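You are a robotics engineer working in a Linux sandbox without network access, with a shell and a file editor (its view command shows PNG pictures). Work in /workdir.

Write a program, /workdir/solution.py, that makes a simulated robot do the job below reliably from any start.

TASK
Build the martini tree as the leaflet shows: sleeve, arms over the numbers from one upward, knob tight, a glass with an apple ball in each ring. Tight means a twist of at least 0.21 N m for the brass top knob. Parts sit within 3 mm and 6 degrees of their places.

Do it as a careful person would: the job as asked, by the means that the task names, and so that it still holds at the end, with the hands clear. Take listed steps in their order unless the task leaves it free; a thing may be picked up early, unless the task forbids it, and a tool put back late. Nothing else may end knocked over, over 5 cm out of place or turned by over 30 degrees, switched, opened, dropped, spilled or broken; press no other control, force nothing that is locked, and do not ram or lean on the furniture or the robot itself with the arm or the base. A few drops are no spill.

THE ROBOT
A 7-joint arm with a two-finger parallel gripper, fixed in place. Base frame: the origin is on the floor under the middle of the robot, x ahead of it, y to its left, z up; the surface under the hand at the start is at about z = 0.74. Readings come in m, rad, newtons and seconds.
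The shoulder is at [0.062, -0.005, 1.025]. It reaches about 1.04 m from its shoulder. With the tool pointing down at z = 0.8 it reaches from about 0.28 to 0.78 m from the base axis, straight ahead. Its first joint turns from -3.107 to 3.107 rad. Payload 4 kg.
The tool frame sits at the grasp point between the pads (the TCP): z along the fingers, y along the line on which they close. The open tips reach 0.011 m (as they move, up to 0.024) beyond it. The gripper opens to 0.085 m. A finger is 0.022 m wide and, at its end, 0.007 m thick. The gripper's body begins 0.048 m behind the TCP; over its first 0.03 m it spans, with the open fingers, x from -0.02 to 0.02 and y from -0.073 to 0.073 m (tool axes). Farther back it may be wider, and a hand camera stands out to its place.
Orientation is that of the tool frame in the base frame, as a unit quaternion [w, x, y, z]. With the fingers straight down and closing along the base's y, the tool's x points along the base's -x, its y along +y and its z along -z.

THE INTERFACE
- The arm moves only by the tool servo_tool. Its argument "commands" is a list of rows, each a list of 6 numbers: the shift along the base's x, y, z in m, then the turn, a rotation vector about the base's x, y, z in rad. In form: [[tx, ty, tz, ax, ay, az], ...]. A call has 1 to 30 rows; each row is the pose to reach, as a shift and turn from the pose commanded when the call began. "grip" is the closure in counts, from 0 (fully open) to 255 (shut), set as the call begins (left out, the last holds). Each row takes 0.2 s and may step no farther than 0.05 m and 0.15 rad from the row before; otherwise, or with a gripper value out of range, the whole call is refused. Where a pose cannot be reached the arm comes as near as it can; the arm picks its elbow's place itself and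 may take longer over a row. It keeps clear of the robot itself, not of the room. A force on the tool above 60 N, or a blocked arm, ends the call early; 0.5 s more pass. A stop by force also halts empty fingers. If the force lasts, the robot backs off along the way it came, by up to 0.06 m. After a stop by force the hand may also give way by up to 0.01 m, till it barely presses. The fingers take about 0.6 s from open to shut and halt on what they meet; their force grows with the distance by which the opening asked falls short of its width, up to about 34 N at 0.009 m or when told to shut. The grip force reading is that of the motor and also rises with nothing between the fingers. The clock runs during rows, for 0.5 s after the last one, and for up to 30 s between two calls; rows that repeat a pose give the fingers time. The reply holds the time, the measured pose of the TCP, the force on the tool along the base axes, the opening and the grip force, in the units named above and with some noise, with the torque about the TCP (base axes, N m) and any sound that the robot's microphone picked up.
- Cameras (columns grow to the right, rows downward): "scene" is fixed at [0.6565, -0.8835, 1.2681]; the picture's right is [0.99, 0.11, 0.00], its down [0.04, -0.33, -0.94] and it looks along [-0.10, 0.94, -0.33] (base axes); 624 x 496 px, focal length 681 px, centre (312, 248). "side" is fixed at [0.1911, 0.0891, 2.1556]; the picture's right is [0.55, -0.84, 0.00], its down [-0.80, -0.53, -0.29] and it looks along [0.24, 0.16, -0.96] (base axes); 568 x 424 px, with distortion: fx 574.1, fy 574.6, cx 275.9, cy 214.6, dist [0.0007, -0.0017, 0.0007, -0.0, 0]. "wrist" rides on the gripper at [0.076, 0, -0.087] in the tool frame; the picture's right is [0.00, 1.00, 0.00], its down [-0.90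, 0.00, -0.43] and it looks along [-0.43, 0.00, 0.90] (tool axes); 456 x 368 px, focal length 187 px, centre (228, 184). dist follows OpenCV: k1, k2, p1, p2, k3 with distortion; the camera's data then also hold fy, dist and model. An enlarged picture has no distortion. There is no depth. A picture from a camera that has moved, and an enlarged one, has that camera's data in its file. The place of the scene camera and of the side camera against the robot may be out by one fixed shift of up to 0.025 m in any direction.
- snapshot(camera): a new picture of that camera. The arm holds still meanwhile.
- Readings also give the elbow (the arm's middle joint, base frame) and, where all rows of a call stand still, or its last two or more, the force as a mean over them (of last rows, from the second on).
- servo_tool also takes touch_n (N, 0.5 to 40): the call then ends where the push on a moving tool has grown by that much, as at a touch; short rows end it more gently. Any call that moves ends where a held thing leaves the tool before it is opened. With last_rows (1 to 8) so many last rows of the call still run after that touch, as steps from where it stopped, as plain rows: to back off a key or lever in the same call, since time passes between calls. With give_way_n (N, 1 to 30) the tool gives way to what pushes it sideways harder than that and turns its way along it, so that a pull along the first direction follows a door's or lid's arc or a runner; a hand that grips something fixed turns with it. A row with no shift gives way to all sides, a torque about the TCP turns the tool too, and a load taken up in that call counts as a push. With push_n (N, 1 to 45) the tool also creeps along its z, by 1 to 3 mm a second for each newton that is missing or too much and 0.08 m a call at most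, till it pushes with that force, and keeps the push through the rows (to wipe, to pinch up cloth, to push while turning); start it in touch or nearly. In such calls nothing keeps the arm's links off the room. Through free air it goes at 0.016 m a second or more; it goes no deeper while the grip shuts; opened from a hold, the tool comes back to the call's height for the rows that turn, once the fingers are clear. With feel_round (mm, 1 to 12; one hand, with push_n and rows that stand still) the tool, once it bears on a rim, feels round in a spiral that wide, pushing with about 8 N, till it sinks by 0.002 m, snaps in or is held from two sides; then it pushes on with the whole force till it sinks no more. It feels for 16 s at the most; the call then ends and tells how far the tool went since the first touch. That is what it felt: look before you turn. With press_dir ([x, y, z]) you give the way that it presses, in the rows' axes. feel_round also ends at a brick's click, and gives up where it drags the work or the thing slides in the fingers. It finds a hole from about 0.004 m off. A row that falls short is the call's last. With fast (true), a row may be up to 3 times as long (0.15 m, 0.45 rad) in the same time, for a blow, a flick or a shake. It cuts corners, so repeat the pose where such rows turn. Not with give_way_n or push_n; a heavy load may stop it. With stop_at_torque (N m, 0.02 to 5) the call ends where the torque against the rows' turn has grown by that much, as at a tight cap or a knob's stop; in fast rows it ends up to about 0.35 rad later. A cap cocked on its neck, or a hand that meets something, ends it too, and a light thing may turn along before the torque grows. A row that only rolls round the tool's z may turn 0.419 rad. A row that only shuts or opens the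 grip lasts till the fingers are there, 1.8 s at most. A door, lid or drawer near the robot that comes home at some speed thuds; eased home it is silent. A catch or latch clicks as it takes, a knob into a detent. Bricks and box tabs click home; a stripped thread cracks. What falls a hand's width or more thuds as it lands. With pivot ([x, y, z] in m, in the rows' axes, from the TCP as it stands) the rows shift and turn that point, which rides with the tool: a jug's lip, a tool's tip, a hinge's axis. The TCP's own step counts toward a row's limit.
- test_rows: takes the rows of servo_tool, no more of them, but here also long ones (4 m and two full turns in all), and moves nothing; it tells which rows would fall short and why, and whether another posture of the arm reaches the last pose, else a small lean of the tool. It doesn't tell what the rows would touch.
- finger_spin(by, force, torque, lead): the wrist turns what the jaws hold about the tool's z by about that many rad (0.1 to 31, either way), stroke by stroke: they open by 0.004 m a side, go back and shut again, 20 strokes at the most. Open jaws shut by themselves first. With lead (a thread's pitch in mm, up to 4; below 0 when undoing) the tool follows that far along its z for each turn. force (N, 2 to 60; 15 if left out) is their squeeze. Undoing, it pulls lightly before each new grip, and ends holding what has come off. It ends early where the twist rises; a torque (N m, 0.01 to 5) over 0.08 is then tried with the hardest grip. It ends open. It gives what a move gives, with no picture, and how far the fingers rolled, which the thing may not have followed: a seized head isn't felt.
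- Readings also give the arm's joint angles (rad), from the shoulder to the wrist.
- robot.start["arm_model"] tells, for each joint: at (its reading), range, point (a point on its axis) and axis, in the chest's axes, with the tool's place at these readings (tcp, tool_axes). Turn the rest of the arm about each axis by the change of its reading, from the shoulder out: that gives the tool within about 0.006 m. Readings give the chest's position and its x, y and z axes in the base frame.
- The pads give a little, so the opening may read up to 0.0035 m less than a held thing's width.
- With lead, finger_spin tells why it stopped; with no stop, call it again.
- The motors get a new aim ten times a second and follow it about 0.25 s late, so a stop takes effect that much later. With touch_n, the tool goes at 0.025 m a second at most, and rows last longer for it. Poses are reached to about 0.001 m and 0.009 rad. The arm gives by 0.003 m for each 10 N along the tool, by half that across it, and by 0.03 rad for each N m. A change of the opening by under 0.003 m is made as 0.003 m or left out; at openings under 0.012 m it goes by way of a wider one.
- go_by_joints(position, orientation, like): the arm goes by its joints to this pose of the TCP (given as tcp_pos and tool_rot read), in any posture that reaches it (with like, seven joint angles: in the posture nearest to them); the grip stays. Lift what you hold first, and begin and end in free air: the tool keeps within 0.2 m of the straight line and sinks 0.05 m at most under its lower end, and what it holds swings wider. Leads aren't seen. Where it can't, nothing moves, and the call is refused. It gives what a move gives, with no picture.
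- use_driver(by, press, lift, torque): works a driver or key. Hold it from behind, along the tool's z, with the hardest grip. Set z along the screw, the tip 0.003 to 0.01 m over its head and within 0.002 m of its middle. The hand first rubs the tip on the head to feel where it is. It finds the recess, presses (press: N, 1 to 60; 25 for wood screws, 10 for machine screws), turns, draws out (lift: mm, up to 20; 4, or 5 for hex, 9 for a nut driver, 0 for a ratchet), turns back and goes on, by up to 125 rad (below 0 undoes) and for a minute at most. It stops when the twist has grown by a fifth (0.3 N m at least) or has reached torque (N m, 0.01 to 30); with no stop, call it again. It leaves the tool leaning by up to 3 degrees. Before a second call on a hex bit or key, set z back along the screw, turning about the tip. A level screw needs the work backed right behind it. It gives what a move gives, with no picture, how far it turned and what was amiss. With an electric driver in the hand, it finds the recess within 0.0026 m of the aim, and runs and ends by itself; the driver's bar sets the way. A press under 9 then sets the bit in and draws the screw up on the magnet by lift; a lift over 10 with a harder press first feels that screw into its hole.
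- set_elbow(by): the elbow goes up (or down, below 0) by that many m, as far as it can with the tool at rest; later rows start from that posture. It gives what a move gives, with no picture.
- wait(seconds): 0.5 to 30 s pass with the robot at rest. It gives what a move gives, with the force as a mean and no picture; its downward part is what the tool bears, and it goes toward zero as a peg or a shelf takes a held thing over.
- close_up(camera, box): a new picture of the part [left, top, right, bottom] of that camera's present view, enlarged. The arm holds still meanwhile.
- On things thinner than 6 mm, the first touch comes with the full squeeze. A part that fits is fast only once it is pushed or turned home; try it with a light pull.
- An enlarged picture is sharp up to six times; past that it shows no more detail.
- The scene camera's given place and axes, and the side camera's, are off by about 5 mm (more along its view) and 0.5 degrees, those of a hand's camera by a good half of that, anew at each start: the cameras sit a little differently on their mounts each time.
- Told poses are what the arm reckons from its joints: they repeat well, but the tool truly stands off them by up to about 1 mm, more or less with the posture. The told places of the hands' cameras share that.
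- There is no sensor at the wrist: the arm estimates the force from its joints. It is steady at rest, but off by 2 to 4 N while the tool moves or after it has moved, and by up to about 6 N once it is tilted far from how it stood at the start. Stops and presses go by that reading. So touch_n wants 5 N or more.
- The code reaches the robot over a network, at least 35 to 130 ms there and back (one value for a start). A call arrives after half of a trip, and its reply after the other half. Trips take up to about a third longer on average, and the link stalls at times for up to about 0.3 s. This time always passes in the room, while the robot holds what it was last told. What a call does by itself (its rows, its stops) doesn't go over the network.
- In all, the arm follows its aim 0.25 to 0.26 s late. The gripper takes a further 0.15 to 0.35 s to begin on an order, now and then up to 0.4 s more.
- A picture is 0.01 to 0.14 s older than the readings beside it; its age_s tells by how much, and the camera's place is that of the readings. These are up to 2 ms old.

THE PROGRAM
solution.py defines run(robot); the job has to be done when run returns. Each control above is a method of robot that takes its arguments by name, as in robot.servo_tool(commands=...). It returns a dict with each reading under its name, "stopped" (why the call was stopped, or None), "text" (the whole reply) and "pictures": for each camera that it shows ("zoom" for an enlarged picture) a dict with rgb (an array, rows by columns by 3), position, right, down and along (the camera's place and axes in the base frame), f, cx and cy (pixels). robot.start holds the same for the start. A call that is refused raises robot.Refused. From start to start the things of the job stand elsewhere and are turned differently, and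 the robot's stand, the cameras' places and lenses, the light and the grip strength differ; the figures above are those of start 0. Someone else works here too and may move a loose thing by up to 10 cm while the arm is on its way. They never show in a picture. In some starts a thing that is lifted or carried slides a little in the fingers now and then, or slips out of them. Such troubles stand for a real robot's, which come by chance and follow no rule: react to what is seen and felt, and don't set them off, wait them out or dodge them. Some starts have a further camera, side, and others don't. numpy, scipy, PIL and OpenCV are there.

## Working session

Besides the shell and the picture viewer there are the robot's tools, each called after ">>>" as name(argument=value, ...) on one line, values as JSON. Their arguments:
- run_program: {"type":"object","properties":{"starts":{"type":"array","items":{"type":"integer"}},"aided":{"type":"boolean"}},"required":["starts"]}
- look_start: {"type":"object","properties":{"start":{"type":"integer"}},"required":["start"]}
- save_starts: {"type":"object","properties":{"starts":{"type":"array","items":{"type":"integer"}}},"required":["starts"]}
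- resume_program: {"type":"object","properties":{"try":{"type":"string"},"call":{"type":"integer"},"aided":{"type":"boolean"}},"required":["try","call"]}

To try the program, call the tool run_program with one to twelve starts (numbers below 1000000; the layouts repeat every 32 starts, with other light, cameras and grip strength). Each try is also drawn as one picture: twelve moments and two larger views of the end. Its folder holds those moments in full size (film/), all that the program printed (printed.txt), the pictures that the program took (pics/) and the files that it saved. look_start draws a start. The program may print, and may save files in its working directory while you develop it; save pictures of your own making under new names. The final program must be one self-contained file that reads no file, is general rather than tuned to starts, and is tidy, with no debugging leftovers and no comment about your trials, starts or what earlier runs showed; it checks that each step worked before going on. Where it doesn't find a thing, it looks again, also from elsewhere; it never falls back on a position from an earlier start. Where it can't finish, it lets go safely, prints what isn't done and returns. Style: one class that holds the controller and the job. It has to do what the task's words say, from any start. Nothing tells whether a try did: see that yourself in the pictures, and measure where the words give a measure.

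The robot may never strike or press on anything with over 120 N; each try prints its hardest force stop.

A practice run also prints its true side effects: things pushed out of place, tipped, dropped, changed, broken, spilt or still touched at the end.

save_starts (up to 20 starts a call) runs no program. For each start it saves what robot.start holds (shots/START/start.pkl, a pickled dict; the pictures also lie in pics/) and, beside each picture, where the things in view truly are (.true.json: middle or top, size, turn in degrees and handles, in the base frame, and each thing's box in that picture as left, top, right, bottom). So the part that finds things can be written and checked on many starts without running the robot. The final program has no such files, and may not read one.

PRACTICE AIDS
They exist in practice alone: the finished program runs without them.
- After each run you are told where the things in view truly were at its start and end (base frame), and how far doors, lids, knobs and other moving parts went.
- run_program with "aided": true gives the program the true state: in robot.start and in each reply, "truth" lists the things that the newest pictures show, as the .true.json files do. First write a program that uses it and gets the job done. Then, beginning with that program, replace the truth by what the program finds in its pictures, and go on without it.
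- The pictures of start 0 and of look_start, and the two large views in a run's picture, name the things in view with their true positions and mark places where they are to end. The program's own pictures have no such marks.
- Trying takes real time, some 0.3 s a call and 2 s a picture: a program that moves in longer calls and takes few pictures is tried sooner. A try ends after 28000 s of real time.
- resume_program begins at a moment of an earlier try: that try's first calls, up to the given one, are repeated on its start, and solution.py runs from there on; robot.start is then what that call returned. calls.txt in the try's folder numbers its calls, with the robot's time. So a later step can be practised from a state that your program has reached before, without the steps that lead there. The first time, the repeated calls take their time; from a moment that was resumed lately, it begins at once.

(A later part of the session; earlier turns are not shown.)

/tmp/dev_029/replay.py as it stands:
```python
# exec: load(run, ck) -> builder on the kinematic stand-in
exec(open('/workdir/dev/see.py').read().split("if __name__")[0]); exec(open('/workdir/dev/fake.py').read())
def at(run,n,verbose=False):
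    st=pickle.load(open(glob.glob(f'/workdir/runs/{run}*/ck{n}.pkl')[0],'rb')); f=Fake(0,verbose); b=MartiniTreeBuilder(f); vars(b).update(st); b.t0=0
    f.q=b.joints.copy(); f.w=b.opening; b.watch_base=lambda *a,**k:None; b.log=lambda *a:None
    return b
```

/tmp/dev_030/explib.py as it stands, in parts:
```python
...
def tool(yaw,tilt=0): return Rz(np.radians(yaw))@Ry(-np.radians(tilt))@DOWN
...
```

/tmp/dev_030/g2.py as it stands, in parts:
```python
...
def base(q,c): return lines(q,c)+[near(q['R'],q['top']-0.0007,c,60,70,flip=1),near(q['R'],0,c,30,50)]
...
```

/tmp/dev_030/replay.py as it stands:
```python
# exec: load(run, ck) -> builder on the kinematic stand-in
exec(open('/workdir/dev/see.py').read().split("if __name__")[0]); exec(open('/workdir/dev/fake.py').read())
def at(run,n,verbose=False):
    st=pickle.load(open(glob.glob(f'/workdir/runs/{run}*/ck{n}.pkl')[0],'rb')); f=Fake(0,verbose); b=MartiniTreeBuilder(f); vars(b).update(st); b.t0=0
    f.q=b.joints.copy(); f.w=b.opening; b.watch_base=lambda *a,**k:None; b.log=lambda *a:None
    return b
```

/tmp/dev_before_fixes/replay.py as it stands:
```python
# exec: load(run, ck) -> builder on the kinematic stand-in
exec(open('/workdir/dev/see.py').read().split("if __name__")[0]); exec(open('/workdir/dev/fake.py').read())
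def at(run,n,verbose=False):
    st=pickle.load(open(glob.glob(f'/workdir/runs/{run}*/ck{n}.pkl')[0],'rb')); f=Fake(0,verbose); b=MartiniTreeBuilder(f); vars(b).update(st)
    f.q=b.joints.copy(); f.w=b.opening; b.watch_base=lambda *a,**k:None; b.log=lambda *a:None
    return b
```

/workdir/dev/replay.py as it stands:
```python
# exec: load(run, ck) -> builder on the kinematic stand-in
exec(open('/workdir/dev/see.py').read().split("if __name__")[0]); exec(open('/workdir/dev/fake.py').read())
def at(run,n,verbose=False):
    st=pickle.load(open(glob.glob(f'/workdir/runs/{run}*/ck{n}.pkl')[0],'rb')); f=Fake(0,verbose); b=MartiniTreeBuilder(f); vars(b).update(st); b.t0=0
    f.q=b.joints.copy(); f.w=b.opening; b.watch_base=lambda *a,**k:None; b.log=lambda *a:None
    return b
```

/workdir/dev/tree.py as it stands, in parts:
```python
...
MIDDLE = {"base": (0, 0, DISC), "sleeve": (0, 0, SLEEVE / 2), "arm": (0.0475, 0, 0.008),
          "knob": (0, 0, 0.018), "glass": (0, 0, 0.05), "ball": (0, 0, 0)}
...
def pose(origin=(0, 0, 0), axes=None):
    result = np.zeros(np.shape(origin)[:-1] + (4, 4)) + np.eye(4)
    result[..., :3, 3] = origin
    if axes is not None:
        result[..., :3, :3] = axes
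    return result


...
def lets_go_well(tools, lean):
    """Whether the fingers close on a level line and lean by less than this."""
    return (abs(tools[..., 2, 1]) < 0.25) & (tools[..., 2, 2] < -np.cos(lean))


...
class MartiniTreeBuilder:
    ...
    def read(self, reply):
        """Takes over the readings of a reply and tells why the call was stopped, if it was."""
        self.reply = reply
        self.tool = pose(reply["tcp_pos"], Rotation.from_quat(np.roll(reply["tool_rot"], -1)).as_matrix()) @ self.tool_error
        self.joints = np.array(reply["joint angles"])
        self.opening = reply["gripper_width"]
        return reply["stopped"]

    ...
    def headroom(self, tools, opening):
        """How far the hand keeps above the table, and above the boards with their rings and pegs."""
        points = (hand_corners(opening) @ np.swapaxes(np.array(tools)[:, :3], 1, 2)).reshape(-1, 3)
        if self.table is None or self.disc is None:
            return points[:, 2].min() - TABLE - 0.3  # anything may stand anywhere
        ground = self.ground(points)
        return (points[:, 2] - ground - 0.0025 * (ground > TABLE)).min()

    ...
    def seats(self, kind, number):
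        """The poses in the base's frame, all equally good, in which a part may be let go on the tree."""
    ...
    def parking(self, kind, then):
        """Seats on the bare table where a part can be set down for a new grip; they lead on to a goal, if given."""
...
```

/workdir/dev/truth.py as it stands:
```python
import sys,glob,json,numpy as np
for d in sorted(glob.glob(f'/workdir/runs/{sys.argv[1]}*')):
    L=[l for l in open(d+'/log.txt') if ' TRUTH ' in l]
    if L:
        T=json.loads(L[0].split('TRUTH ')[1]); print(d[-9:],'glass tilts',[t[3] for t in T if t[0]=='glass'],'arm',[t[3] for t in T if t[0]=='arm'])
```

>>> run_program(starts=[23,26,28,29,31,1,2,13,18,11], aided=true)

```text
start 23: the program ran to its end; ended at 1201 s after 680 calls; force stops 0; side effects: none; picture: runs/031_start23/film.png
truly, at the start (base frame, m): martini tree base middle [0.493, 0.234, 0.858], turned 89.0 degrees; long brass sleeve middle [0.436, 0.412, 0.783], turned -82.0 degrees; brass tree arm middle [0.19, 0.343, 0.762], turned 133.0 degrees; tasting glass middle [0.909, 0.141, 0.782], turned -8.0 degrees; apple ball middle [0.557, 0.0, 0.759], turned 125.0 degrees; brass tree arm middle [0.236, 0.385, 0.762], turned 133.0 degrees; tasting glass middle [0.547, 0.107, 0.763], turned 54.0 degrees; apple ball middle [0.684, 0.229, 0.751], turned -113.0 degrees; brass tree arm middle [0.281, 0.427, 0.762], turned 133.0 degrees; tasting glass middle [0.594, 0.042, 0.79], turned -45.0 degrees; apple ball middle [0.683, -0.107, 0.751], turned 38.0 degrees; brass tree arm middle [0.326, 0.47, 0.762], turned 133.0 degrees; tasting glass middle [0.756, 0.145, 0.79], turned -68.0 degrees; apple ball middle [0.548, -0.103, 0.751], turned -138.0 degrees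; brass tree arm middle [0.372, 0.512, 0.762], turned 133.0 degrees; tasting glass middle [0.718, 0.039, 0.79], turned -45.0 degrees
truly, at the end (base frame, m): martini tree base middle [0.493, 0.235, 0.858], turned 89.0 degrees; long brass sleeve middle [0.493, 0.235, 0.789], turned 71.0 degrees; brass tree arm middle [0.54, 0.233, 0.838], turned -2.0 degrees; tasting glass middle [0.518, 0.154, 0.913], turned 111.0 degrees; apple ball middle [0.423, 0.186, 0.908], turned 117.0 degrees; brass tree arm middle [0.507, 0.189, 0.95], turned -74.0 degrees; tasting glass middle [0.423, 0.186, 0.885], turned 163.0 degrees; apple ball middle [0.521, 0.315, 0.852], turned -73.0 degrees; brass tree arm middle [0.454, 0.208, 0.922], turned -145.0 degrees; tasting glass middle [0.578, 0.232, 0.8], turned -17.0 degrees; apple ball middle [0.426, 0.286, 0.88], turned 87.0 degrees; brass tree arm middle [0.455, 0.263, 0.894], turned 143.0 degrees; tasting glass middle [0.426, 0.286, 0.857], turned -129.0 degrees; apple ball middle [0.578, 0.232, 0.823], turned -152.0 degrees; brass tree arm middle [0.509, 0.279, 0.866], turned 70.0 degrees; tasting glass middle [0.521, 0.315, 0.829], turned -17.0 degrees
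The martini tree is built.
real 1354 cpu 176 calls 679

start 26: the program ran to its end; ended at 1128 s after 649 calls; force stops 0; side effects: none; picture: runs/031_start26/film.png
truly, at the start (base frame, m): martini tree base middle [0.494, 0.254, 0.858], turned -73.0 degrees; long brass sleeve middle [0.433, 0.432, 0.754], turned 45.0 degrees; brass tree arm middle [0.139, 0.35, 0.762], turned 162.0 degrees; tasting glass middle [0.684, 0.202, 0.79], turned -45.0 degrees; apple ball middle [0.546, -0.029, 0.759], turned -69.0 degrees; brass tree arm middle [0.194, 0.437, 0.762], turned 133.0 degrees; tasting glass middle [0.624, 0.141, 0.79], turned -45.0 degrees; apple ball middle [0.592, -0.047, 0.762], turned -45.0 degrees; brass tree arm middle [0.24, 0.479, 0.762], turned 133.0 degrees; tasting glass middle [0.564, 0.08, 0.79], turned -45.0 degrees; apple ball middle [0.629, -0.028, 0.759], turned -61.0 degrees; brass tree arm middle [0.285, 0.521, 0.762], turned 133.0 degrees; tasting glass middle [0.789, 0.129, 0.79], turned 148.0 degrees; apple ball middle [0.67, 0.012, 0.759], turned 118.0 degrees; brass tree arm middle [0.364, 0.639, 0.759], turned 59.0 degrees; tasting glass middle [0.688, 0.078, 0.79], turned -45.0 degrees
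truly, at the end (base frame, m): martini tree base middle [0.494, 0.254, 0.858], turned -73.0 degrees; long brass sleeve middle [0.494, 0.253, 0.789], turned 52.0 degrees; brass tree arm middle [0.467, 0.292, 0.95], turned 125.0 degrees; tasting glass middle [0.545, 0.321, 0.885], turned -55.0 degrees; apple ball middle [0.492, 0.169, 0.852], turned -39.0 degrees; brass tree arm middle [0.523, 0.291, 0.922], turned 53.0 degrees; tasting glass middle [0.574, 0.225, 0.857], turned 3.0 degrees; apple ball middle [0.574, 0.225, 0.88], turned 24.0 degrees; brass tree arm middle [0.493, 0.206, 0.866], turned -91.0 degrees; tasting glass middle [0.492, 0.169, 0.829], turned -27.0 degrees; apple ball middle [0.545, 0.321, 0.907], turned 0.0 degrees; brass tree arm middle [0.448, 0.24, 0.838], turned -163.0 degrees; tasting glass middle [0.446, 0.323, 0.913], turned 132.0 degrees; apple ball middle [0.412, 0.229, 0.823], turned 47.0 degrees; brass tree arm middle [0.539, 0.238, 0.894], turned -19.0 degrees; tasting glass middle [0.412, 0.229, 0.8], turned -148.0 degrees
The martini tree is built.
real 1294 cpu 173 calls 647

start 28: the program ran to its end; ended at 1345 s after 801 calls; force stops 0; side effects: none; picture: runs/031_start28/film.png
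truly, at the start (base frame, m): martini tree base middle [0.54, 0.311, 0.858], turned -80.0 degrees; long brass sleeve middle [0.264, 0.349, 0.783], turned -93.0 degrees; brass tree arm middle [0.143, 0.423, 0.762], turned 134.0 degrees; tasting glass middle [0.714, 0.233, 0.79], turned -45.0 degrees; apple ball middle [0.512, 0.072, 0.759], turned 157.0 degrees; brass tree arm middle [0.239, 0.446, 0.762], turned 141.0 degrees; tasting glass middle [0.654, 0.173, 0.79], turned -45.0 degrees; apple ball middle [0.574, 0.03, 0.759], turned -45.0 degrees; brass tree arm middle [0.278, 0.494, 0.762], turned 141.0 degrees; tasting glass middle [0.594, 0.113, 0.79], turned -45.0 degrees; apple ball middle [0.63, -0.037, 0.759], turned 159.0 degrees; brass tree arm middle [0.317, 0.542, 0.762], turned 141.0 degrees; tasting glass middle [0.854, 0.232, 0.782], turned 64.0 degrees; apple ball middle [0.643, 0.016, 0.759], turned -140.0 degrees; brass tree arm middle [0.363, 0.682, 0.754], turned 123.0 degrees; tasting glass middle [0.718, 0.11, 0.79], turned -45.0 degrees
truly, at the end (base frame, m): martini tree base middle [0.54, 0.311, 0.858], turned -80.0 degrees; long brass sleeve middle [0.54, 0.311, 0.789], turned 118.0 degrees; brass tree arm middle [0.534, 0.264, 0.866], turned -99.0 degrees; tasting glass middle [0.6, 0.371, 0.885], turned 9.0 degrees; apple ball middle [0.616, 0.274, 0.88], turned -162.0 degrees; brass tree arm middle [0.518, 0.353, 0.95], turned 118.0 degrees; tasting glass middle [0.528, 0.227, 0.829], turned -36.0 degrees; apple ball middle [0.528, 0.227, 0.852], turned -21.0 degrees; brass tree arm middle [0.573, 0.345, 0.922], turned 46.0 degrees; tasting glass middle [0.457, 0.297, 0.8], turned -155.0 degrees; apple ball middle [0.6,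 0.371, 0.908], turned -149.0 degrees; brass tree arm middle [0.583, 0.29, 0.894], turned -26.0 degrees; tasting glass middle [0.501, 0.386, 0.913], turned 82.0 degrees; apple ball middle [0.457, 0.297, 0.823], turned -106.0 degrees; brass tree arm middle [0.494, 0.303, 0.838], turned -170.0 degrees; tasting glass middle [0.616, 0.274, 0.857], turned 12.0 degrees
Trying again: the glass is not where it was.
Trying again: cannot make out the glass in the hand.
The martini tree is built.
real 1512 cpu 206 calls 797

start 29: the program ran to its end; ended at 1129 s after 648 calls; force stops 0; side effects: none; picture: runs/031_start29/film.png
truly, at the start (base frame, m): martini tree base middle [0.581, 0.279, 0.858], turned -94.0 degrees; long brass sleeve middle [0.421, 0.421, 0.783], turned -46.0 degrees; brass tree arm middle [0.217, 0.367, 0.762], turned 134.0 degrees; tasting glass middle [0.884, 0.225, 0.782], turned -7.0 degrees; apple ball middle [0.706, -0.044, 0.759], turned 39.0 degrees; brass tree arm middle [0.262, 0.41, 0.762], turned 134.0 degrees; tasting glass middle [0.689, 0.119, 0.79], turned -43.0 degrees; apple ball middle [0.613, -0.027, 0.759], turned -43.0 degrees; brass tree arm middle [0.307, 0.453, 0.762], turned 134.0 degrees; tasting glass middle [0.63, 0.058, 0.79], turned -43.0 degrees; apple ball middle [0.63, -0.066, 0.759], turned -115.0 degrees; brass tree arm middle [0.351, 0.496, 0.762], turned 134.0 degrees; tasting glass middle [0.882, 0.09, 0.782], turned -161.0 degrees; apple ball middle [0.67, -0.045, 0.759], turned 43.0 degrees; brass tree arm middle [0.396, 0.539, 0.762], turned 134.0 degrees; tasting glass middle [0.754, 0.058, 0.79], turned -43.0 degrees
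truly, at the end (base frame, m): martini tree base middle [0.581, 0.279, 0.858], turned -94.0 degrees; long brass sleeve middle [0.581, 0.279, 0.789], turned -40.0 degrees; brass tree arm middle [0.57, 0.325, 0.95], turned 104.0 degrees; tasting glass middle [0.561, 0.362, 0.912], turned -61.0 degrees; apple ball middle [0.647, 0.225, 0.88], turned 69.0 degrees; brass tree arm middle [0.621, 0.304, 0.922], turned 32.0 degrees; tasting glass middle [0.549, 0.201, 0.829], turned -83.0 degrees; apple ball middle [0.549, 0.201, 0.852], turned -59.0 degrees; brass tree arm middle [0.534, 0.283, 0.838], turned 176.0 degrees; tasting glass middle [0.497, 0.286, 0.801], turned 142.0 degrees; apple ball middle [0.561, 0.362, 0.935], turned -58.0 degrees; brass tree arm middle [0.563, 0.236, 0.866], turned -112.0 degrees; tasting glass middle [0.654, 0.324, 0.885], turned -115.0 degrees; apple ball middle [0.653, 0.324, 0.908], turned 63.0 degrees; brass tree arm middle [0.618, 0.249, 0.894], turned -40.0 degrees; tasting glass middle [0.647, 0.225, 0.857], turned 13.0 degrees
The martini tree is built.
real 1259 cpu 157 calls 647

start 31: the program ran to its end; ended at 1322 s after 832 calls; force stops 0; side effects: none; picture: runs/031_start31/film.png
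truly, at the start (base frame, m): martini tree base middle [0.513, 0.307, 0.858], turned -180.0 degrees; long brass sleeve middle [0.455, 0.48, 0.754], turned 45.0 degrees; brass tree arm middle [0.249, 0.328, 0.762], turned -135.0 degrees; tasting glass middle [0.716, 0.249, 0.79], turned -45.0 degrees; apple ball middle [0.52, 0.046, 0.751], turned 81.0 degrees; brass tree arm middle [0.223, 0.472, 0.762], turned 136.0 degrees; tasting glass middle [0.656, 0.188, 0.79], turned -45.0 degrees; apple ball middle [0.578, 0.044, 0.759], turned -45.0 degrees; brass tree arm middle [0.266, 0.517, 0.762], turned 136.0 degrees; tasting glass middle [0.597, 0.128, 0.79], turned -45.0 degrees; apple ball middle [0.622, -0.026, 0.759], turned 115.0 degrees; brass tree arm middle [0.309, 0.562, 0.762], turned 136.0 degrees; tasting glass middle [0.849, 0.158, 0.782], turned 134.0 degrees; apple ball middle [0.594, 0.002, 0.759], turned -27.0 degrees; brass tree arm middle [0.352, 0.606, 0.762], turned 136.0 degrees; tasting glass middle [0.72, 0.125, 0.79], turned -45.0 degrees
truly, at the end (base frame, m): martini tree base middle [0.513, 0.307, 0.858], turned -180.0 degrees; long brass sleeve middle [0.513, 0.307, 0.789], turned 162.0 degrees; brass tree arm middle [0.467, 0.321, 0.866], turned 162.0 degrees; tasting glass middle [0.593, 0.334, 0.912], turned -57.0 degrees; apple ball middle [0.432, 0.332, 0.852], turned 131.0 degrees; brass tree arm middle [0.485, 0.268, 0.894], turned -125.0 degrees; tasting glass middle [0.464, 0.237, 0.857], turned -42.0 degrees; apple ball middle [0.512, 0.392, 0.824], turned 89.0 degrees; brass tree arm middle [0.557, 0.322, 0.95], turned 18.0 degrees; tasting glass middle [0.512, 0.392, 0.801], turned 60.0 degrees; apple ball middle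 [0.563, 0.239, 0.908], turned 150.0 degrees; brass tree arm middle [0.541, 0.269, 0.922], turned -54.0 degrees; tasting glass middle [0.563, 0.239, 0.885], turned -118.0 degrees; apple ball middle [0.464, 0.237, 0.88], turned -35.0 degrees; brass tree arm middle [0.512, 0.354, 0.838], turned 90.0 degrees; tasting glass middle [0.432, 0.332, 0.829], turned 15.0 degrees
Trying again: the knob is not where it was.
Trying again: the glass does not go in.
Trying again: the glass does not go in.
The martini tree is built.
real 1526 cpu 205 calls 829

start 1: the program ran to its end; ended at 1517 s after 885 calls; force stops 0; side effects: none; picture: runs/031_start1/film.png
truly, at the start (base frame, m): martini tree base middle [0.476, -0.147, 0.858], turned 37.0 degrees; long brass sleeve middle [0.43, 0.059, 0.783], turned 36.0 degrees; brass tree arm middle [0.331, 0.174, 0.762], turned 82.0 degrees; tasting glass middle [0.565, -0.335, 0.79], turned -85.0 degrees; apple ball middle [0.297, -0.286, 0.751], turned -137.0 degrees; brass tree arm middle [0.392, 0.165, 0.762], turned 82.0 degrees; tasting glass middle [0.48, -0.341, 0.79], turned -85.0 degrees; apple ball middle [0.34, -0.476, 0.759], turned 135.0 degrees; brass tree arm middle [0.453, 0.156, 0.762], turned 82.0 degrees; tasting glass middle [0.395, -0.348, 0.79], turned -85.0 degrees; apple ball middle [0.478, -0.509, 0.751], turned 66.0 degrees; brass tree arm middle [0.515, 0.147, 0.762], turned 82.0 degrees; tasting glass middle [0.67, -0.431, 0.782], turned 17.0 degrees; apple ball middle [0.31, -0.418, 0.759], turned 102.0 degrees; brass tree arm middle [0.642, 0.171, 0.759], turned 127.0 degrees; tasting glass middle [0.487, -0.431, 0.79], turned -85.0 degrees
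truly, at the end (base frame, m): martini tree base middle [0.476, -0.147, 0.858], turned 37.0 degrees; long brass sleeve middle [0.477, -0.147, 0.789], turned 19.0 degrees; brass tree arm middle [0.45, -0.186, 0.95], turned -125.0 degrees; tasting glass middle [0.473, -0.062, 0.857], turned -31.0 degrees; apple ball middle [0.473, -0.062, 0.88], turned -82.0 degrees; brass tree arm middle [0.431, -0.134, 0.922], turned 164.0 degrees; tasting glass middle [0.528, -0.214, 0.8], turned -67.0 degrees; apple ball middle [0.556, -0.118, 0.852], turned 136.0 degrees; brass tree arm middle [0.475, -0.1, 0.894], turned 92.0 degrees; tasting glass middle [0.556, -0.119, 0.829], turned -49.0 degrees; apple ball middle [0.528, -0.214, 0.823], turned 81.0 degrees; brass tree arm middle [0.521, -0.131, 0.866], turned 20.0 degrees; tasting glass middle [0.428, -0.217, 0.912], turned 130.0 degrees; apple ball middle [0.395, -0.124, 0.908], turned -111.0 degrees; brass tree arm middle [0.505, -0.184, 0.838], turned -52.0 degrees; tasting glass middle [0.395, -0.123, 0.885], turned 46.0 degrees
Trying again: stopped in row 8: the held thing left the tool.
Trying again: stopped in row 2: the force on the tool changed by as much as was asked.
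Trying again: the glass does not go in.
The martini tree is built.
real 1653 cpu 267 calls 883

start 2: the program ran to its end; ended at 1324 s after 799 calls; force stops 0; side effects: none; picture: runs/031_start2/film.png
truly, at the start (base frame, m): martini tree base middle [0.487, 0.268, 0.858], turned 48.0 degrees; long brass sleeve middle [0.465, 0.462, 0.783], turned 161.0 degrees; brass tree arm middle [0.105, 0.399, 0.762], turned 155.0 degrees; tasting glass middle [0.838, 0.214, 0.782], turned 42.0 degrees; apple ball middle [0.641, -0.009, 0.759], turned 167.0 degrees; brass tree arm middle [0.234, 0.393, 0.762], turned 135.0 degrees; tasting glass middle [0.649, 0.089, 0.79], turned -45.0 degrees; apple ball middle [0.545, -0.029, 0.759], turned 45.0 degrees; brass tree arm middle [0.277, 0.437, 0.762], turned 135.0 degrees; tasting glass middle [0.589, 0.029, 0.79], turned -45.0 degrees; apple ball middle [0.659, -0.089, 0.759], turned 119.0 degrees; brass tree arm middle [0.321, 0.481, 0.762], turned 135.0 degrees; tasting glass middle [0.891, 0.048, 0.763], turned 60.0 degrees; apple ball middle [0.592, -0.043, 0.759], turned 122.0 degrees; brass tree arm middle [0.399, 0.624, 0.754], turned 118.0 degrees; tasting glass middle [0.635, 0.201, 0.763], turned 49.0 degrees
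truly, at the end (base frame, m): martini tree base middle [0.487, 0.268, 0.858], turned 48.0 degrees; long brass sleeve middle [0.486, 0.268, 0.789], turned -114.0 degrees; brass tree arm middle [0.522, 0.236, 0.838], turned -42.0 degrees; tasting glass middle [0.402, 0.277, 0.884], turned -21.0 degrees; apple ball middle [0.56, 0.311, 0.851], turned -157.0 degrees; brass tree arm middle [0.476, 0.314, 0.894], turned 102.0 degrees; tasting glass middle [0.55, 0.211, 0.8], turned -27.0 degrees; apple ball middle [0.55, 0.211, 0.823], turned 49.0 degrees; brass tree arm middle [0.439, 0.273, 0.922], turned 174.0 degrees; tasting glass middle [0.56, 0.311, 0.828], turned -15.0 degrees; apple ball middle [0.452, 0.191, 0.935], turned 128.0 degrees; brass tree arm middle [0.467, 0.225, 0.95], turned -114.0 degrees; tasting glass middle [0.452, 0.191, 0.912], turned -129.0 degrees; apple ball middle [0.469, 0.351, 0.88], turned 169.0 degrees; brass tree arm middle [0.527, 0.292, 0.866], turned 30.0 degrees; tasting glass middle [0.469, 0.351, 0.857], turned 21.0 degrees
Trying again: the glass is not where it was.
The martini tree is built.
real 1495 cpu 203 calls 795

start 13: the program ran to its end; ended at 1283 s after 683 calls; force stops 0; side effects: none; picture: runs/031_start13/film.png
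truly, at the start (base frame, m): martini tree base middle [0.362, 0.417, 0.858], turned 53.0 degrees; long brass sleeve middle [0.233, 0.531, 0.783], turned 1.0 degrees; brass tree arm middle [0.06, 0.414, 0.76], turned -65.0 degrees; tasting glass middle [0.682, 0.315, 0.782], turned 68.0 degrees; apple ball middle [0.483, 0.022, 0.759], turned -106.0 degrees; brass tree arm middle [0.099, 0.525, 0.762], turned 138.0 degrees; tasting glass middle [0.526, 0.226, 0.79], turned -45.0 degrees; apple ball middle [0.476, 0.089, 0.759], turned 94.0 degrees; brass tree arm middle [0.141, 0.571, 0.762], turned 138.0 degrees; tasting glass middle [0.466, 0.165, 0.79], turned -45.0 degrees; apple ball middle [0.49, 0.071, 0.759], turned 150.0 degrees; brass tree arm middle [0.182, 0.617, 0.762], turned 138.0 degrees; tasting glass middle [0.78, 0.273, 0.782], turned -58.0 degrees; apple ball middle [0.524, 0.054, 0.759], turned 137.0 degrees; brass tree arm middle [0.22, 0.763, 0.754], turned 134.0 degrees; tasting glass middle [0.59, 0.162, 0.79], turned -45.0 degrees
truly, at the end (base frame, m): martini tree base middle [0.362, 0.417, 0.858], turned 53.0 degrees; long brass sleeve middle [0.362, 0.418, 0.789], turned -37.0 degrees; brass tree arm middle [0.401, 0.445, 0.866], turned 35.0 degrees; tasting glass middle [0.682, 0.315, 0.782], turned 68.0 degrees; apple ball middle [0.483, 0.022, 0.759], turned -106.0 degrees; brass tree arm middle [0.693, -0.005, 0.747], turned 89.0 degrees; tasting glass middle [0.526, 0.226, 0.79], turned -45.0 degrees; apple ball middle [0.476, 0.089, 0.759], turned 94.0 degrees; brass tree arm middle [0.314, 0.418, 0.921], turned 179.0 degrees; tasting glass middle [0.466, 0.165, 0.79], turned -45.0 degrees; apple ball middle [0.49, 0.071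, 0.759], turned 150.0 degrees; brass tree arm middle [0.4, 0.389, 0.838], turned -37.0 degrees; tasting glass middle [0.78, 0.273, 0.782], turned -58.0 degrees; apple ball middle [0.524, 0.054, 0.759], turned 137.0 degrees; brass tree arm middle [0.348, 0.463, 0.894], turned 107.0 degrees; tasting glass middle [0.59, 0.162, 0.79], turned -45.0 degrees
Trying again: the held thing left the tool.
Trying again: stopped in row 8: the held thing left the tool.
Trying again: the arm is not where it was.
Trying again: found no place for the arm.
Trying again: found no place for the arm.
Trying again: found no place for the arm.
Trying again: found no place for the arm.
Trying again: found no place for the arm.
Trying again: found no place for the arm.
Trying again: found no place for the arm.
Trying again: found no place for the arm.
Trying again: found no place for the arm.
Trying again: found no place for the arm.
Trying again: found no place for the arm.
Trying again: found no place for the arm.
Trying again: found no place for the arm.
Trying again: found no place for the arm.
Trying again: found no place for the arm.
Trying again: found no place for the arm.
Trying again: found no place for the arm.
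Trying again: found no place for the arm.
Trying again: found no place for the arm.
Trying again: found no place for the arm.
Trying again: found no place for the arm.
Trying again: found no place for the arm.
Trying again: found no place for the arm.
Trying again: found no place for the arm.
Not done: arm 5, knob 1, glass 1, glass 2, glass 3, glass 4, glass 5, ball 1, ball 2, ball 3, ball 4, ball 5.
real 3237 cpu 1992 calls 681

start 18: the program ran to its end; ended at 1385 s after 807 calls; force stops 0; side effects: none; picture: runs/031_start18/film.png
truly, at the start (base frame, m): martini tree base middle [0.453, 0.334, 0.858], turned 66.0 degrees; long brass sleeve middle [0.433, 0.556, 0.754], turned -86.0 degrees; brass tree arm middle [0.113, 0.427, 0.762], turned 134.0 degrees; tasting glass middle [0.669, 0.238, 0.79], turned -49.0 degrees; apple ball middle [0.524, 0.008, 0.759], turned 120.0 degrees; brass tree arm middle [0.158, 0.469, 0.762], turned 134.0 degrees; tasting glass middle [0.605, 0.183, 0.79], turned -49.0 degrees; apple ball middle [0.552, 0.045, 0.759], turned 159.0 degrees; brass tree arm middle [0.203, 0.512, 0.762], turned 134.0 degrees; tasting glass middle [0.541, 0.127, 0.79], turned -49.0 degrees; apple ball middle [0.601, -0.048, 0.751], turned -136.0 degrees; brass tree arm middle [0.248, 0.555, 0.762], turned 134.0 degrees; tasting glass middle [0.819, 0.113, 0.763], turned -144.0 degrees; apple ball middle [0.609, 0.096, 0.759], turned 111.0 degrees; brass tree arm middle [0.333, 0.639, 0.76], turned -152.0 degrees; tasting glass middle [0.664, 0.115, 0.79], turned -49.0 degrees
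truly, at the end (base frame, m): martini tree base middle [0.453, 0.334, 0.858], turned 66.0 degrees; long brass sleeve middle [0.453, 0.333, 0.789], turned 120.0 degrees; brass tree arm middle [0.485, 0.369, 0.866], turned 48.0 degrees; tasting glass middle [0.51, 0.397, 0.828], turned -27.0 degrees; apple ball middle [0.37, 0.317, 0.908], turned -175.0 degrees; brass tree arm middle [0.448, 0.287, 0.95], turned -96.0 degrees; tasting glass middle [0.37, 0.317, 0.885], turned 105.0 degrees; apple ball middle [0.41, 0.407, 0.88], turned -163.0 degrees; brass tree arm middle [0.407, 0.324, 0.922], turned -168.0 degrees; tasting glass middle [0.41, 0.407, 0.857], turned 5.0 degrees; apple ball middle [0.444, 0.25, 0.935], turned -91.0 degrees; brass tree arm middle [0.429, 0.375, 0.894], turned 120.0 degrees; tasting glass middle [0.444, 0.25, 0.912], turned -21.0 degrees; apple ball middle [0.51, 0.397, 0.851], turned 175.0 degrees; brass tree arm middle [0.496, 0.314, 0.838], turned -24.0 degrees; tasting glass middle [0.53, 0.299, 0.801], turned -85.0 degrees
Trying again: the arm is not where it was.
The martini tree is built.
real 1590 cpu 235 calls 803

start 11: the program ran to its end; ended at 1245 s after 742 calls; force stops 0; side effects: none; picture: runs/031_start11/film.png
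truly, at the start (base frame, m): martini tree base middle [0.57, 0.343, 0.858], turned -11.0 degrees; long brass sleeve middle [0.447, 0.496, 0.783], turned -45.0 degrees; brass tree arm middle [0.244, 0.439, 0.762], turned 135.0 degrees; tasting glass middle [0.763, 0.238, 0.79], turned 150.0 degrees; apple ball middle [0.64, 0.051, 0.759], turned -131.0 degrees; brass tree arm middle [0.288, 0.483, 0.762], turned 135.0 degrees; tasting glass middle [0.654, 0.197, 0.79], turned -46.0 degrees; apple ball middle [0.604, 0.072, 0.759], turned 19.0 degrees; brass tree arm middle [0.332, 0.527, 0.762], turned 135.0 degrees; tasting glass middle [0.593, 0.137, 0.79], turned -46.0 degrees; apple ball middle [0.598, 0.038, 0.759], turned 38.0 degrees; brass tree arm middle [0.376, 0.57, 0.762], turned 135.0 degrees; tasting glass middle [0.839, 0.141, 0.782], turned -18.0 degrees; apple ball middle [0.704, 0.021, 0.751], turned -43.0 degrees; brass tree arm middle [0.446, 0.682, 0.759], turned 66.0 degrees; tasting glass middle [0.717, 0.132, 0.79], turned -46.0 degrees
truly, at the end (base frame, m): martini tree base middle [0.57, 0.343, 0.858], turned -11.0 degrees; long brass sleeve middle [0.57, 0.343, 0.789], turned -173.0 degrees; brass tree arm middle [0.56, 0.297, 0.838], turned -102.0 degrees; tasting glass middle [0.535, 0.421, 0.885], turned -156.0 degrees; apple ball middle [0.553, 0.26, 0.823], turned -180.0 degrees; brass tree arm middle [0.55, 0.387, 0.922], turned 115.0 degrees; tasting glass middle [0.633, 0.401, 0.857], turned 115.0 degrees; apple ball middle [0.535, 0.421, 0.908], turned 56.0 degrees; brass tree arm middle [0.523, 0.338, 0.95], turned -173.0 degrees; tasting glass middle [0.553, 0.26, 0.8], turned -87.0 degrees; apple ball middle [0.486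, 0.334, 0.935], turned 65.0 degrees; brass tree arm middle [0.611, 0.32, 0.866], turned -30.0 degrees; tasting glass middle [0.486, 0.334, 0.912], turned -69.0 degrees; apple ball middle [0.644, 0.302, 0.852], turned -3.0 degrees; brass tree arm middle [0.605, 0.375, 0.894], turned 42.0 degrees; tasting glass middle [0.644, 0.302, 0.829], turned -29.0 degrees
Trying again: the held thing left the tool.
The martini tree is built.
real 1467 cpu 219 calls 741
```

```bash
cd /workdir; python dev/truth.py 031; grep -n -E "MISHAP|PICK|STOCK|CHECKPOINT" runs/031_start13/log.txt | cut -c1-250 | sed -n 18,70p
```

```text
31_start1 glass tilts [1, 0, 1, 0, 0] arm [0, 0, 0, 0, 0]
1_start11 glass tilts [0, 1, 0, 0, 0] arm [0, 0, 0, 0, 0]
1_start13 glass tilts [0, 0, 0, 0, 0] arm [0, 168, 2, 0, 0]
1_start18 glass tilts [0, 1, 0, 0, 0] arm [0, 0, 0, 0, 0]
31_start2 glass tilts [0, 0, 0, 0, 0] arm [0, 0, 0, 0, 0]
1_start23 glass tilts [1, 0, 0, 0, 0] arm [0, 0, 0, 0, 0]
1_start26 glass tilts [1, 0, 0, 0, 0] arm [0, 0, 0, 0, 0]
1_start28 glass tilts [0, 0, 0, 1, 0] arm [0, 0, 0, 0, 0]
1_start29 glass tilts [0, 0, 0, 0, 0] arm [0, 0, 0, 0, 0]
1_start31 glass tilts [0, 0, 0, 1, 0] arm [0, 0, 0, 0, 0]
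176: 233  381.8 CHECKPOINT ck233 STEP arm 3 held arm real 516 cpu 78
192: 250  406.2 CHECKPOINT ck250 STEP arm 4  real 540 cpu 80
193: 250  406.2 PICK arm at [ 98.1 525.1 755.1] cost 1.6 lean 24 
209: 267  425.7 CHECKPOINT ck267 STEP arm 4 held arm real 555 cpu 82
212: 268  427.9 MISHAP the held thing left the tool; the commanded pose is now the measured one
214: 270  430.3 CHECKPOINT ck270 STEP arm 4  real 559 cpu 82
242: 346  522.4 STOCK 12 g0.73[589. 162. 798.]<0 g0.69[465. 165. 798.]<0 g0.68[525. 225. 798.]<0 g0.64[682. 315. 790.]<0 g0.62[560. 598. 766.]<85 b0.88[550.  91. 759.]<13 b0.86[523.  54. 758.]<2 b0.78[482.  21. 758.]<5 b0.70[475.  88. 758.]<0 b0.63[4
243: 346  522.4 CHECKPOINT ck346 STEP arm 4  real 721 cpu 165
244: 346  522.4 PICK arm at [181.1 572.8 759.9] cost 5.6 lean -168 to park
259: 362  577.0 CHECKPOINT ck362 STEP arm 4 held arm real 969 cpu 357
269: 372  626.7 CHECKPOINT ck372 STEP arm 4  real 1344 cpu 534
270: 372  626.7 PICK arm at [700.7   7.  752.4] cost 5.5 lean -168 to park
283: 385  669.8 MISHAP stopped in row 8: the held thing left the tool; the commanded pose is now the measured one
286: 388  673.4 CHECKPOINT ck388 STEP arm 4  real 1596 cpu 713
314: 464  764.1 STOCK 12 a0.70[705.  -9. 748.]<5 g0.74[589. 162. 798.]<0 g0.73[465. 165. 798.]<0 g0.68[525. 226. 798.]<0 g0.59[682. 315. 790.]<1 g0.58[779. 273. 790.]<0 b0.89[549.  91. 759.]<14 b0.82[482.  21. 759.]<5 b0.80[523.  54. 758.]<6 b0.74[47
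315: 464  764.1 CHECKPOINT ck464 STEP arm 4  real 1688 cpu 753
316: 464  764.1 PICK arm at [704.9  -9.  747.8] cost 3.3 lean -12 
322: 471  803.3 MISHAP the arm is not where it was
324: 473  806.3 CHECKPOINT ck473 STEP arm 4  real 1703 cpu 754
353: 550  896.1 STOCK 12 g0.73[589. 162. 798.]<0 g0.73[465. 165. 798.]<0 g0.69[525. 226. 798.]<0 g0.64[682. 315. 790.]<0 g0.62[779. 273. 790.]<0 b0.90[550.  91. 759.]<14 b0.85[523.  54. 758.]<4 b0.82[482.  21. 758.]<3 b0.70[475.  88. 758.]<0 b0.60[48
354: 550  896.1 CHECKPOINT ck550 STEP arm 4  real 1838 cpu 836
355: 550  896.1 PICK arm at [702.   -6.7 752.4] cost 5.3 lean 168 to park
368: 564  951.0 CHECKPOINT ck564 STEP arm 4 held arm real 2025 cpu 996
376: 572  993.3 CHECKPOINT ck572 STEP arm 4  real 2210 cpu 1155
377: 572  993.3 PICK arm at [682.3  -4.2 752.3] cost 6.3 lean 168 to park
390: 586 1036.2 CHECKPOINT ck586 STEP arm 4 held arm real 2399 cpu 1319
398: 594 1077.2 CHECKPOINT ck594 STEP arm 4  real 2589 cpu 1478
399: 594 1077.2 PICK arm at [ 621.1 -103.6  752.1] cost 4.9 lean -168 to park
412: 608 1128.7 CHECKPOINT ck608 STEP arm 4 held arm real 2782 cpu 1643
420: 616 1179.2 CHECKPOINT ck616 STEP arm 4  real 2991 cpu 1815
421: 616 1179.2 PICK arm at [691.3  -3.  752.8] cost 4.6 lean -168 to park
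434: 630 1222.0 CHECKPOINT ck630 STEP arm 4 held arm real 3191 cpu 1991
435: 630 1222.0 MISHAP found no place for the arm
437: 632 1224.7 CHECKPOINT ck632 STEP arm 4 held arm real 3193 cpu 1991
438: 632 1224.7 MISHAP found no place for the arm
440: 634 1226.9 CHECKPOINT ck634 STEP arm 4 held arm real 3195 cpu 1991
441: 634 1226.9 MISHAP found no place for the arm
443: 636 1229.1 CHECKPOINT ck636 STEP arm 4 held arm real 3197 cpu 1991
444: 636 1229.1 MISHAP found no place for the arm
446: 638 1231.3 CHECKPOINT ck638 STEP arm 4 held arm real 3198 cpu 1991
447: 638 1231.3 MISHAP found no place for the arm
449: 640 1233.5 CHECKPOINT ck640 STEP arm 4 held arm real 3200 cpu 1991
450: 640 1233.5 MISHAP found no place for the arm
452: 642 1235.7 CHECKPOINT ck642 STEP arm 4 held arm real 3202 cpu 1991
453: 642 1235.7 MISHAP found no place for the arm
455: 644 1237.9 CHECKPOINT ck644 STEP arm 4 held arm real 3203 cpu 1991
456: 644 1237.9 MISHAP found no place for the arm
458: 646 1240.1 CHECKPOINT ck646 STEP arm 4 held arm real 3205 cpu 1991
459: 646 1240.1 MISHAP found no place for the arm
461: 648 1242.2 CHECKPOINT ck648 STEP arm 4 held arm real 3207 cpu 1991
462: 648 1242.2 MISHAP found no place for the arm
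464: 650 1244.4 CHECKPOINT ck650 STEP arm 4 held arm real 3208 cpu 1991
465: 650 1244.4 MISHAP found no place for the arm
```

View /workdir/runs/031_start13/film.png

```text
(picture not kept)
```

```bash
cd /workdir && export OMP_NUM_THREADS=1 && dev/lg 031_start13 362 388 200; dev/lg 031_start13 464 473 200;  dev/lg 031_start13 616 632 200; cat > dev/t_a.py <<'EOF'
exec(open('/workdir/dev/replay.py').read())
b=at('031_start13',630); th=b.held
print('held up',(b.tool@th.grip)[2,:3],'tool',b.tool[:3,2],'base',b.base.pose[:3,3], 'seat dir',(b.base.pose@b.seats('arm',4)[0])[:3,0])
g=b.parking('arm',None); print(len(g.seats), np.unique((b.base.pose@g.seats@np.r_[MIDDLE['arm'],1])[:,:2].round(2),axis=0))
tools=b.base.pose@g.seats@inv(th.grip); u=lets_go_well(tools,1.25); print(u.sum())
for t in tools[u][:10]: print(t[:3,2], b.headroom([t],th.width)*1000)
print('bare',len(b.bare),(b.bare[:,3]>0.078).sum())
EOF
python dev/t_a.py
```

```text
 362 577.0 SEE 54 arm(held) 0.85 d[-0.7 -0.7 -0.1] r[ 0. -0.3 -0.7] at[212.1 541. 858.8] tilt 167.8
 362 577.0 CHECKPOINT ck362 STEP arm 4 held arm
 368 619.5 SEE 55 arm(held) 0.86 d[-3.3 -0.5 -0.1] r[-0. -0.1 0. ] at[665.8 38.6 830.2] tilt 169.1
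 369 619.5 sv [ 3.2 0.3 -61. -0.6 2.8 -0.8] {'touch_n': 6} -> p[670.4 39.4 779.4] F[-0.2 -1.2 -1.1] w27.6/44
 370 623.4 sv [0. 0. 0. 0. 0. 0.] {'grip': 138} -> p[670.5 39.4 778.3] F[ 0.4 -0.6 -2.1] w39.5/0
 371 624.6 sv [-1.7 0.7 70.8 -0.9 -1.5 0.6] {} -> p[669. 39.7 849.5] F[-0.7 -0.3 -4. ] w39.5/0
 372 626.7 SEE 56 arm 0.86 d[ 0. -0.1 -0.4] r[ 0.6 0.7 -0. ] at[669. 38.7 769.9] tilt 168.2
 372 626.7 CHECKPOINT ck372 STEP arm 4 
 372 626.7 PICK arm at [700.7 7. 752.4] cost 5.5 lean -168 to park
 376 659.0 sv [0. 0. 0. 0. 0. 0.] {'grip': 138} -> p[666.4 41.1 847.4] F[-0.7 0.7 -3.1] w39.5/0
 379 659.9 SEE 57 arm 0.87 d[ 0.2 -0.1 0.3] r[ 0.1 -0.2 -0.1] at[669.2 38.6 770.2] tilt 168.2
 380 659.9 sv [ 0.1 -0.3 -54.8 5.6 -1.5 -6.5] {'touch_n': 8} -> p[666.1 40.6 792.2] F[ 0.7 0.5 -2.8] w39.5/0
 382 663.7 SEE 58 arm 0.86 d[-0.2 -0.1 -0.3] r[ 0.1 -0.2 -0. ] at[669. 38.6 769.9] tilt 168.3
 383 663.7 sv [ -0.1 0. -25.1 2.2 -3.9 1.8] {'touch_n': 8} -> p[666.4 40.6 767.6] F[-0.4 0.1 -3.1] w39.5/0
 384 666.2 sv [0. 0. 0. 0. 0. 0.] {'grip': 255} -> p[666.4 40.6 767.7] F[-1.8 0. -2.8] w27.6/43
 385 667.4 sv [ 0.1 -0.1 80.2 -1.1 1.3 -5.1] {} -> p[666.5 40.5 848.3] F[ 0. -0.3 -2.7] w0.0/35 STOP row 8: the held thing left the tool; the commanded pose is now the measured one
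 385 669.8 MISHAP stopped in row 8: the held thing left the tool; the commanded pose is now the measured one
 387 670.9 sv [0. 0. 0. 0. 0. 0.] {'grip': 138} -> p[666.4 40.5 848.1] F[ 0.2 -0.1 -2.6] w38.7/0
 388 672.3 sv [-0. 0.6 -0.7 -5.6 2.3 14.4] {'touch_n': 20} -> p[666.4 40.7 847.9] F[-0.2 -0.6 -3.8] w38.7/0
 388 673.4 CHECKPOINT ck388 STEP arm 4 
 464 764.1 STOCK 12 a0.70[705. -9. 748.]<5 g0.74[589. 162. 798.]<0 g0.73[465. 165. 798.]<0 g0.68[525. 226. 798.]<0 g0.59[682. 315. 790.]<1 g0.58[779. 273. 790.]<0 b0.89[549. 91. 759.]<14 b0.82[482. 21
 464 764.1 CHECKPOINT ck464 STEP arm 4 
 464 764.1 PICK arm at [704.9 -9. 747.8] cost 3.3 lean -12 
 468 802.5 sv [0. 0. 0. 0. 0. 0.] {'grip': 138} -> p[663.3 15.2 857.6] F[-0.4 -0.5 -3.3] w38.7/0
 471 803.3 SEE 65 arm 0.39 NOT THERE d[0. 0. 0.] r[0. 0. 0.] at[660.4 7.5 739.4] tilt 4.5
 471 803.3 MISHAP the arm is not where it was
 473 805.2 sv [0. 0. 0. 0. 0. 0.] {'touch_n': 20} -> p[663.3 15.2 857.6] F[-0.5 -0.7 -3.3] w38.7/0
 473 806.3 CHECKPOINT ck473 STEP arm 4 
 616 1179.2 SEE 86 arm 0.86 d[0.1 0.7 0.3] r[-1.5 0.1 0.1] at[691.4 -47.8 770.6] tilt 167.9
 616 1179.2 CHECKPOINT ck616 STEP arm 4 
 616 1179.2 PICK arm at [691.3 -3. 752.8] cost 4.6 lean -168 to park
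 620 1211.5 sv [0. 0. 0. 0. 0. 0.] {'grip': 138} -> p[691.8 -51.5 848. ] F[-1. -1.4 -1.9] w39.5/0
 623 1212.3 SEE 87 arm 0.88 d[-0.1 -0.1 -0. ] r[ 0.1 -0.1 0. ] at[691.3 -47.9 770.5] tilt 168.0
 624 1212.3 sv [ -0. 0.2 -55. 3.7 -3.7 7. ] {'touch_n': 8} -> p[691.3 -50.6 793.1] F[-0.6 0.7 -2.5] w39.5/0
 626 1216.1 SEE 88 arm 0.87 d[ 0. 0.1 -0.3] r[0.1 0. 0. ] at[691.4 -47.8 770.2] tilt 168.1
 627 1216.1 sv [ 0.2 -0.1 -25.4 3.1 -0.6 -0.5] {'touch_n': 8} -> p[691.9 -50.6 767.5] F[-0.3 1. -0.9] w39.5/0
 628 1218.6 sv [0. 0. 0. 0. 0. 0.] {'grip': 255} -> p[691.7 -50.6 767.7] F[-0.2 0.3 -1.9] w27.6/44
 629 1219.8 sv [ 0.1 0.4 79.9 2.7 1.6 3. ] {} -> p[692. -50.6 847.4] F[-0.7 -1.3 -1.5] w27.6/44
 630 1222.0 SEE 89 arm(held) 0.83 d[-0.3 0.3 0.4] r[-0.1 0.4 -0.6] at[691.4 -47.5 850.3] tilt 167.8
 630 1222.0 CHECKPOINT ck630 STEP arm 4 held arm
 630 1222.0 MISHAP found no place for the arm
 632 1223.7 sv [ -0. -0.9 0.6 -10.6 8.7 -13.9] {'touch_n': 8} -> p[691.5 -51.3 847.5] F[-1.3 -2.1 -4.9] w27.6/44
 632 1224.7 CHECKPOINT ck632 STEP arm 4 held arm
 632 1224.7 MISHAP found no place for the arm
held up [-0.21 -0.01 -0.98] tool [-0.  0. -1.] base [0.36 0.42 0.74] seat dir [-0.33 -0.94  0.  ]
126 [[-0.06  0.61]
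 [ 0.6  -0.09]
 [ 0.69 -0.01]]
24
[ 0.02 -0.01 -1.  ] 1.7575188690204246
[ 0.02  0.01 -1.  ] 1.7575188690204246
[ 0.01  0.02 -1.  ] 1.7575188690204246
[-0.01  0.02 -1.  ] 1.7575188690204246
[-0.02  0.01 -1.  ] 1.7575188690204246
[-0.02 -0.01 -1.  ] 1.7575188690204246
[-0.01 -0.02 -1.  ] 1.7575188690204246
[ 0.01 -0.02 -1.  ] 1.7575188690204246
[ 0.02 -0.01 -1.  ] 1.7575188690204246
[ 0.02  0.01 -1.  ] 1.7575188690204246
bare 5506 1288
```

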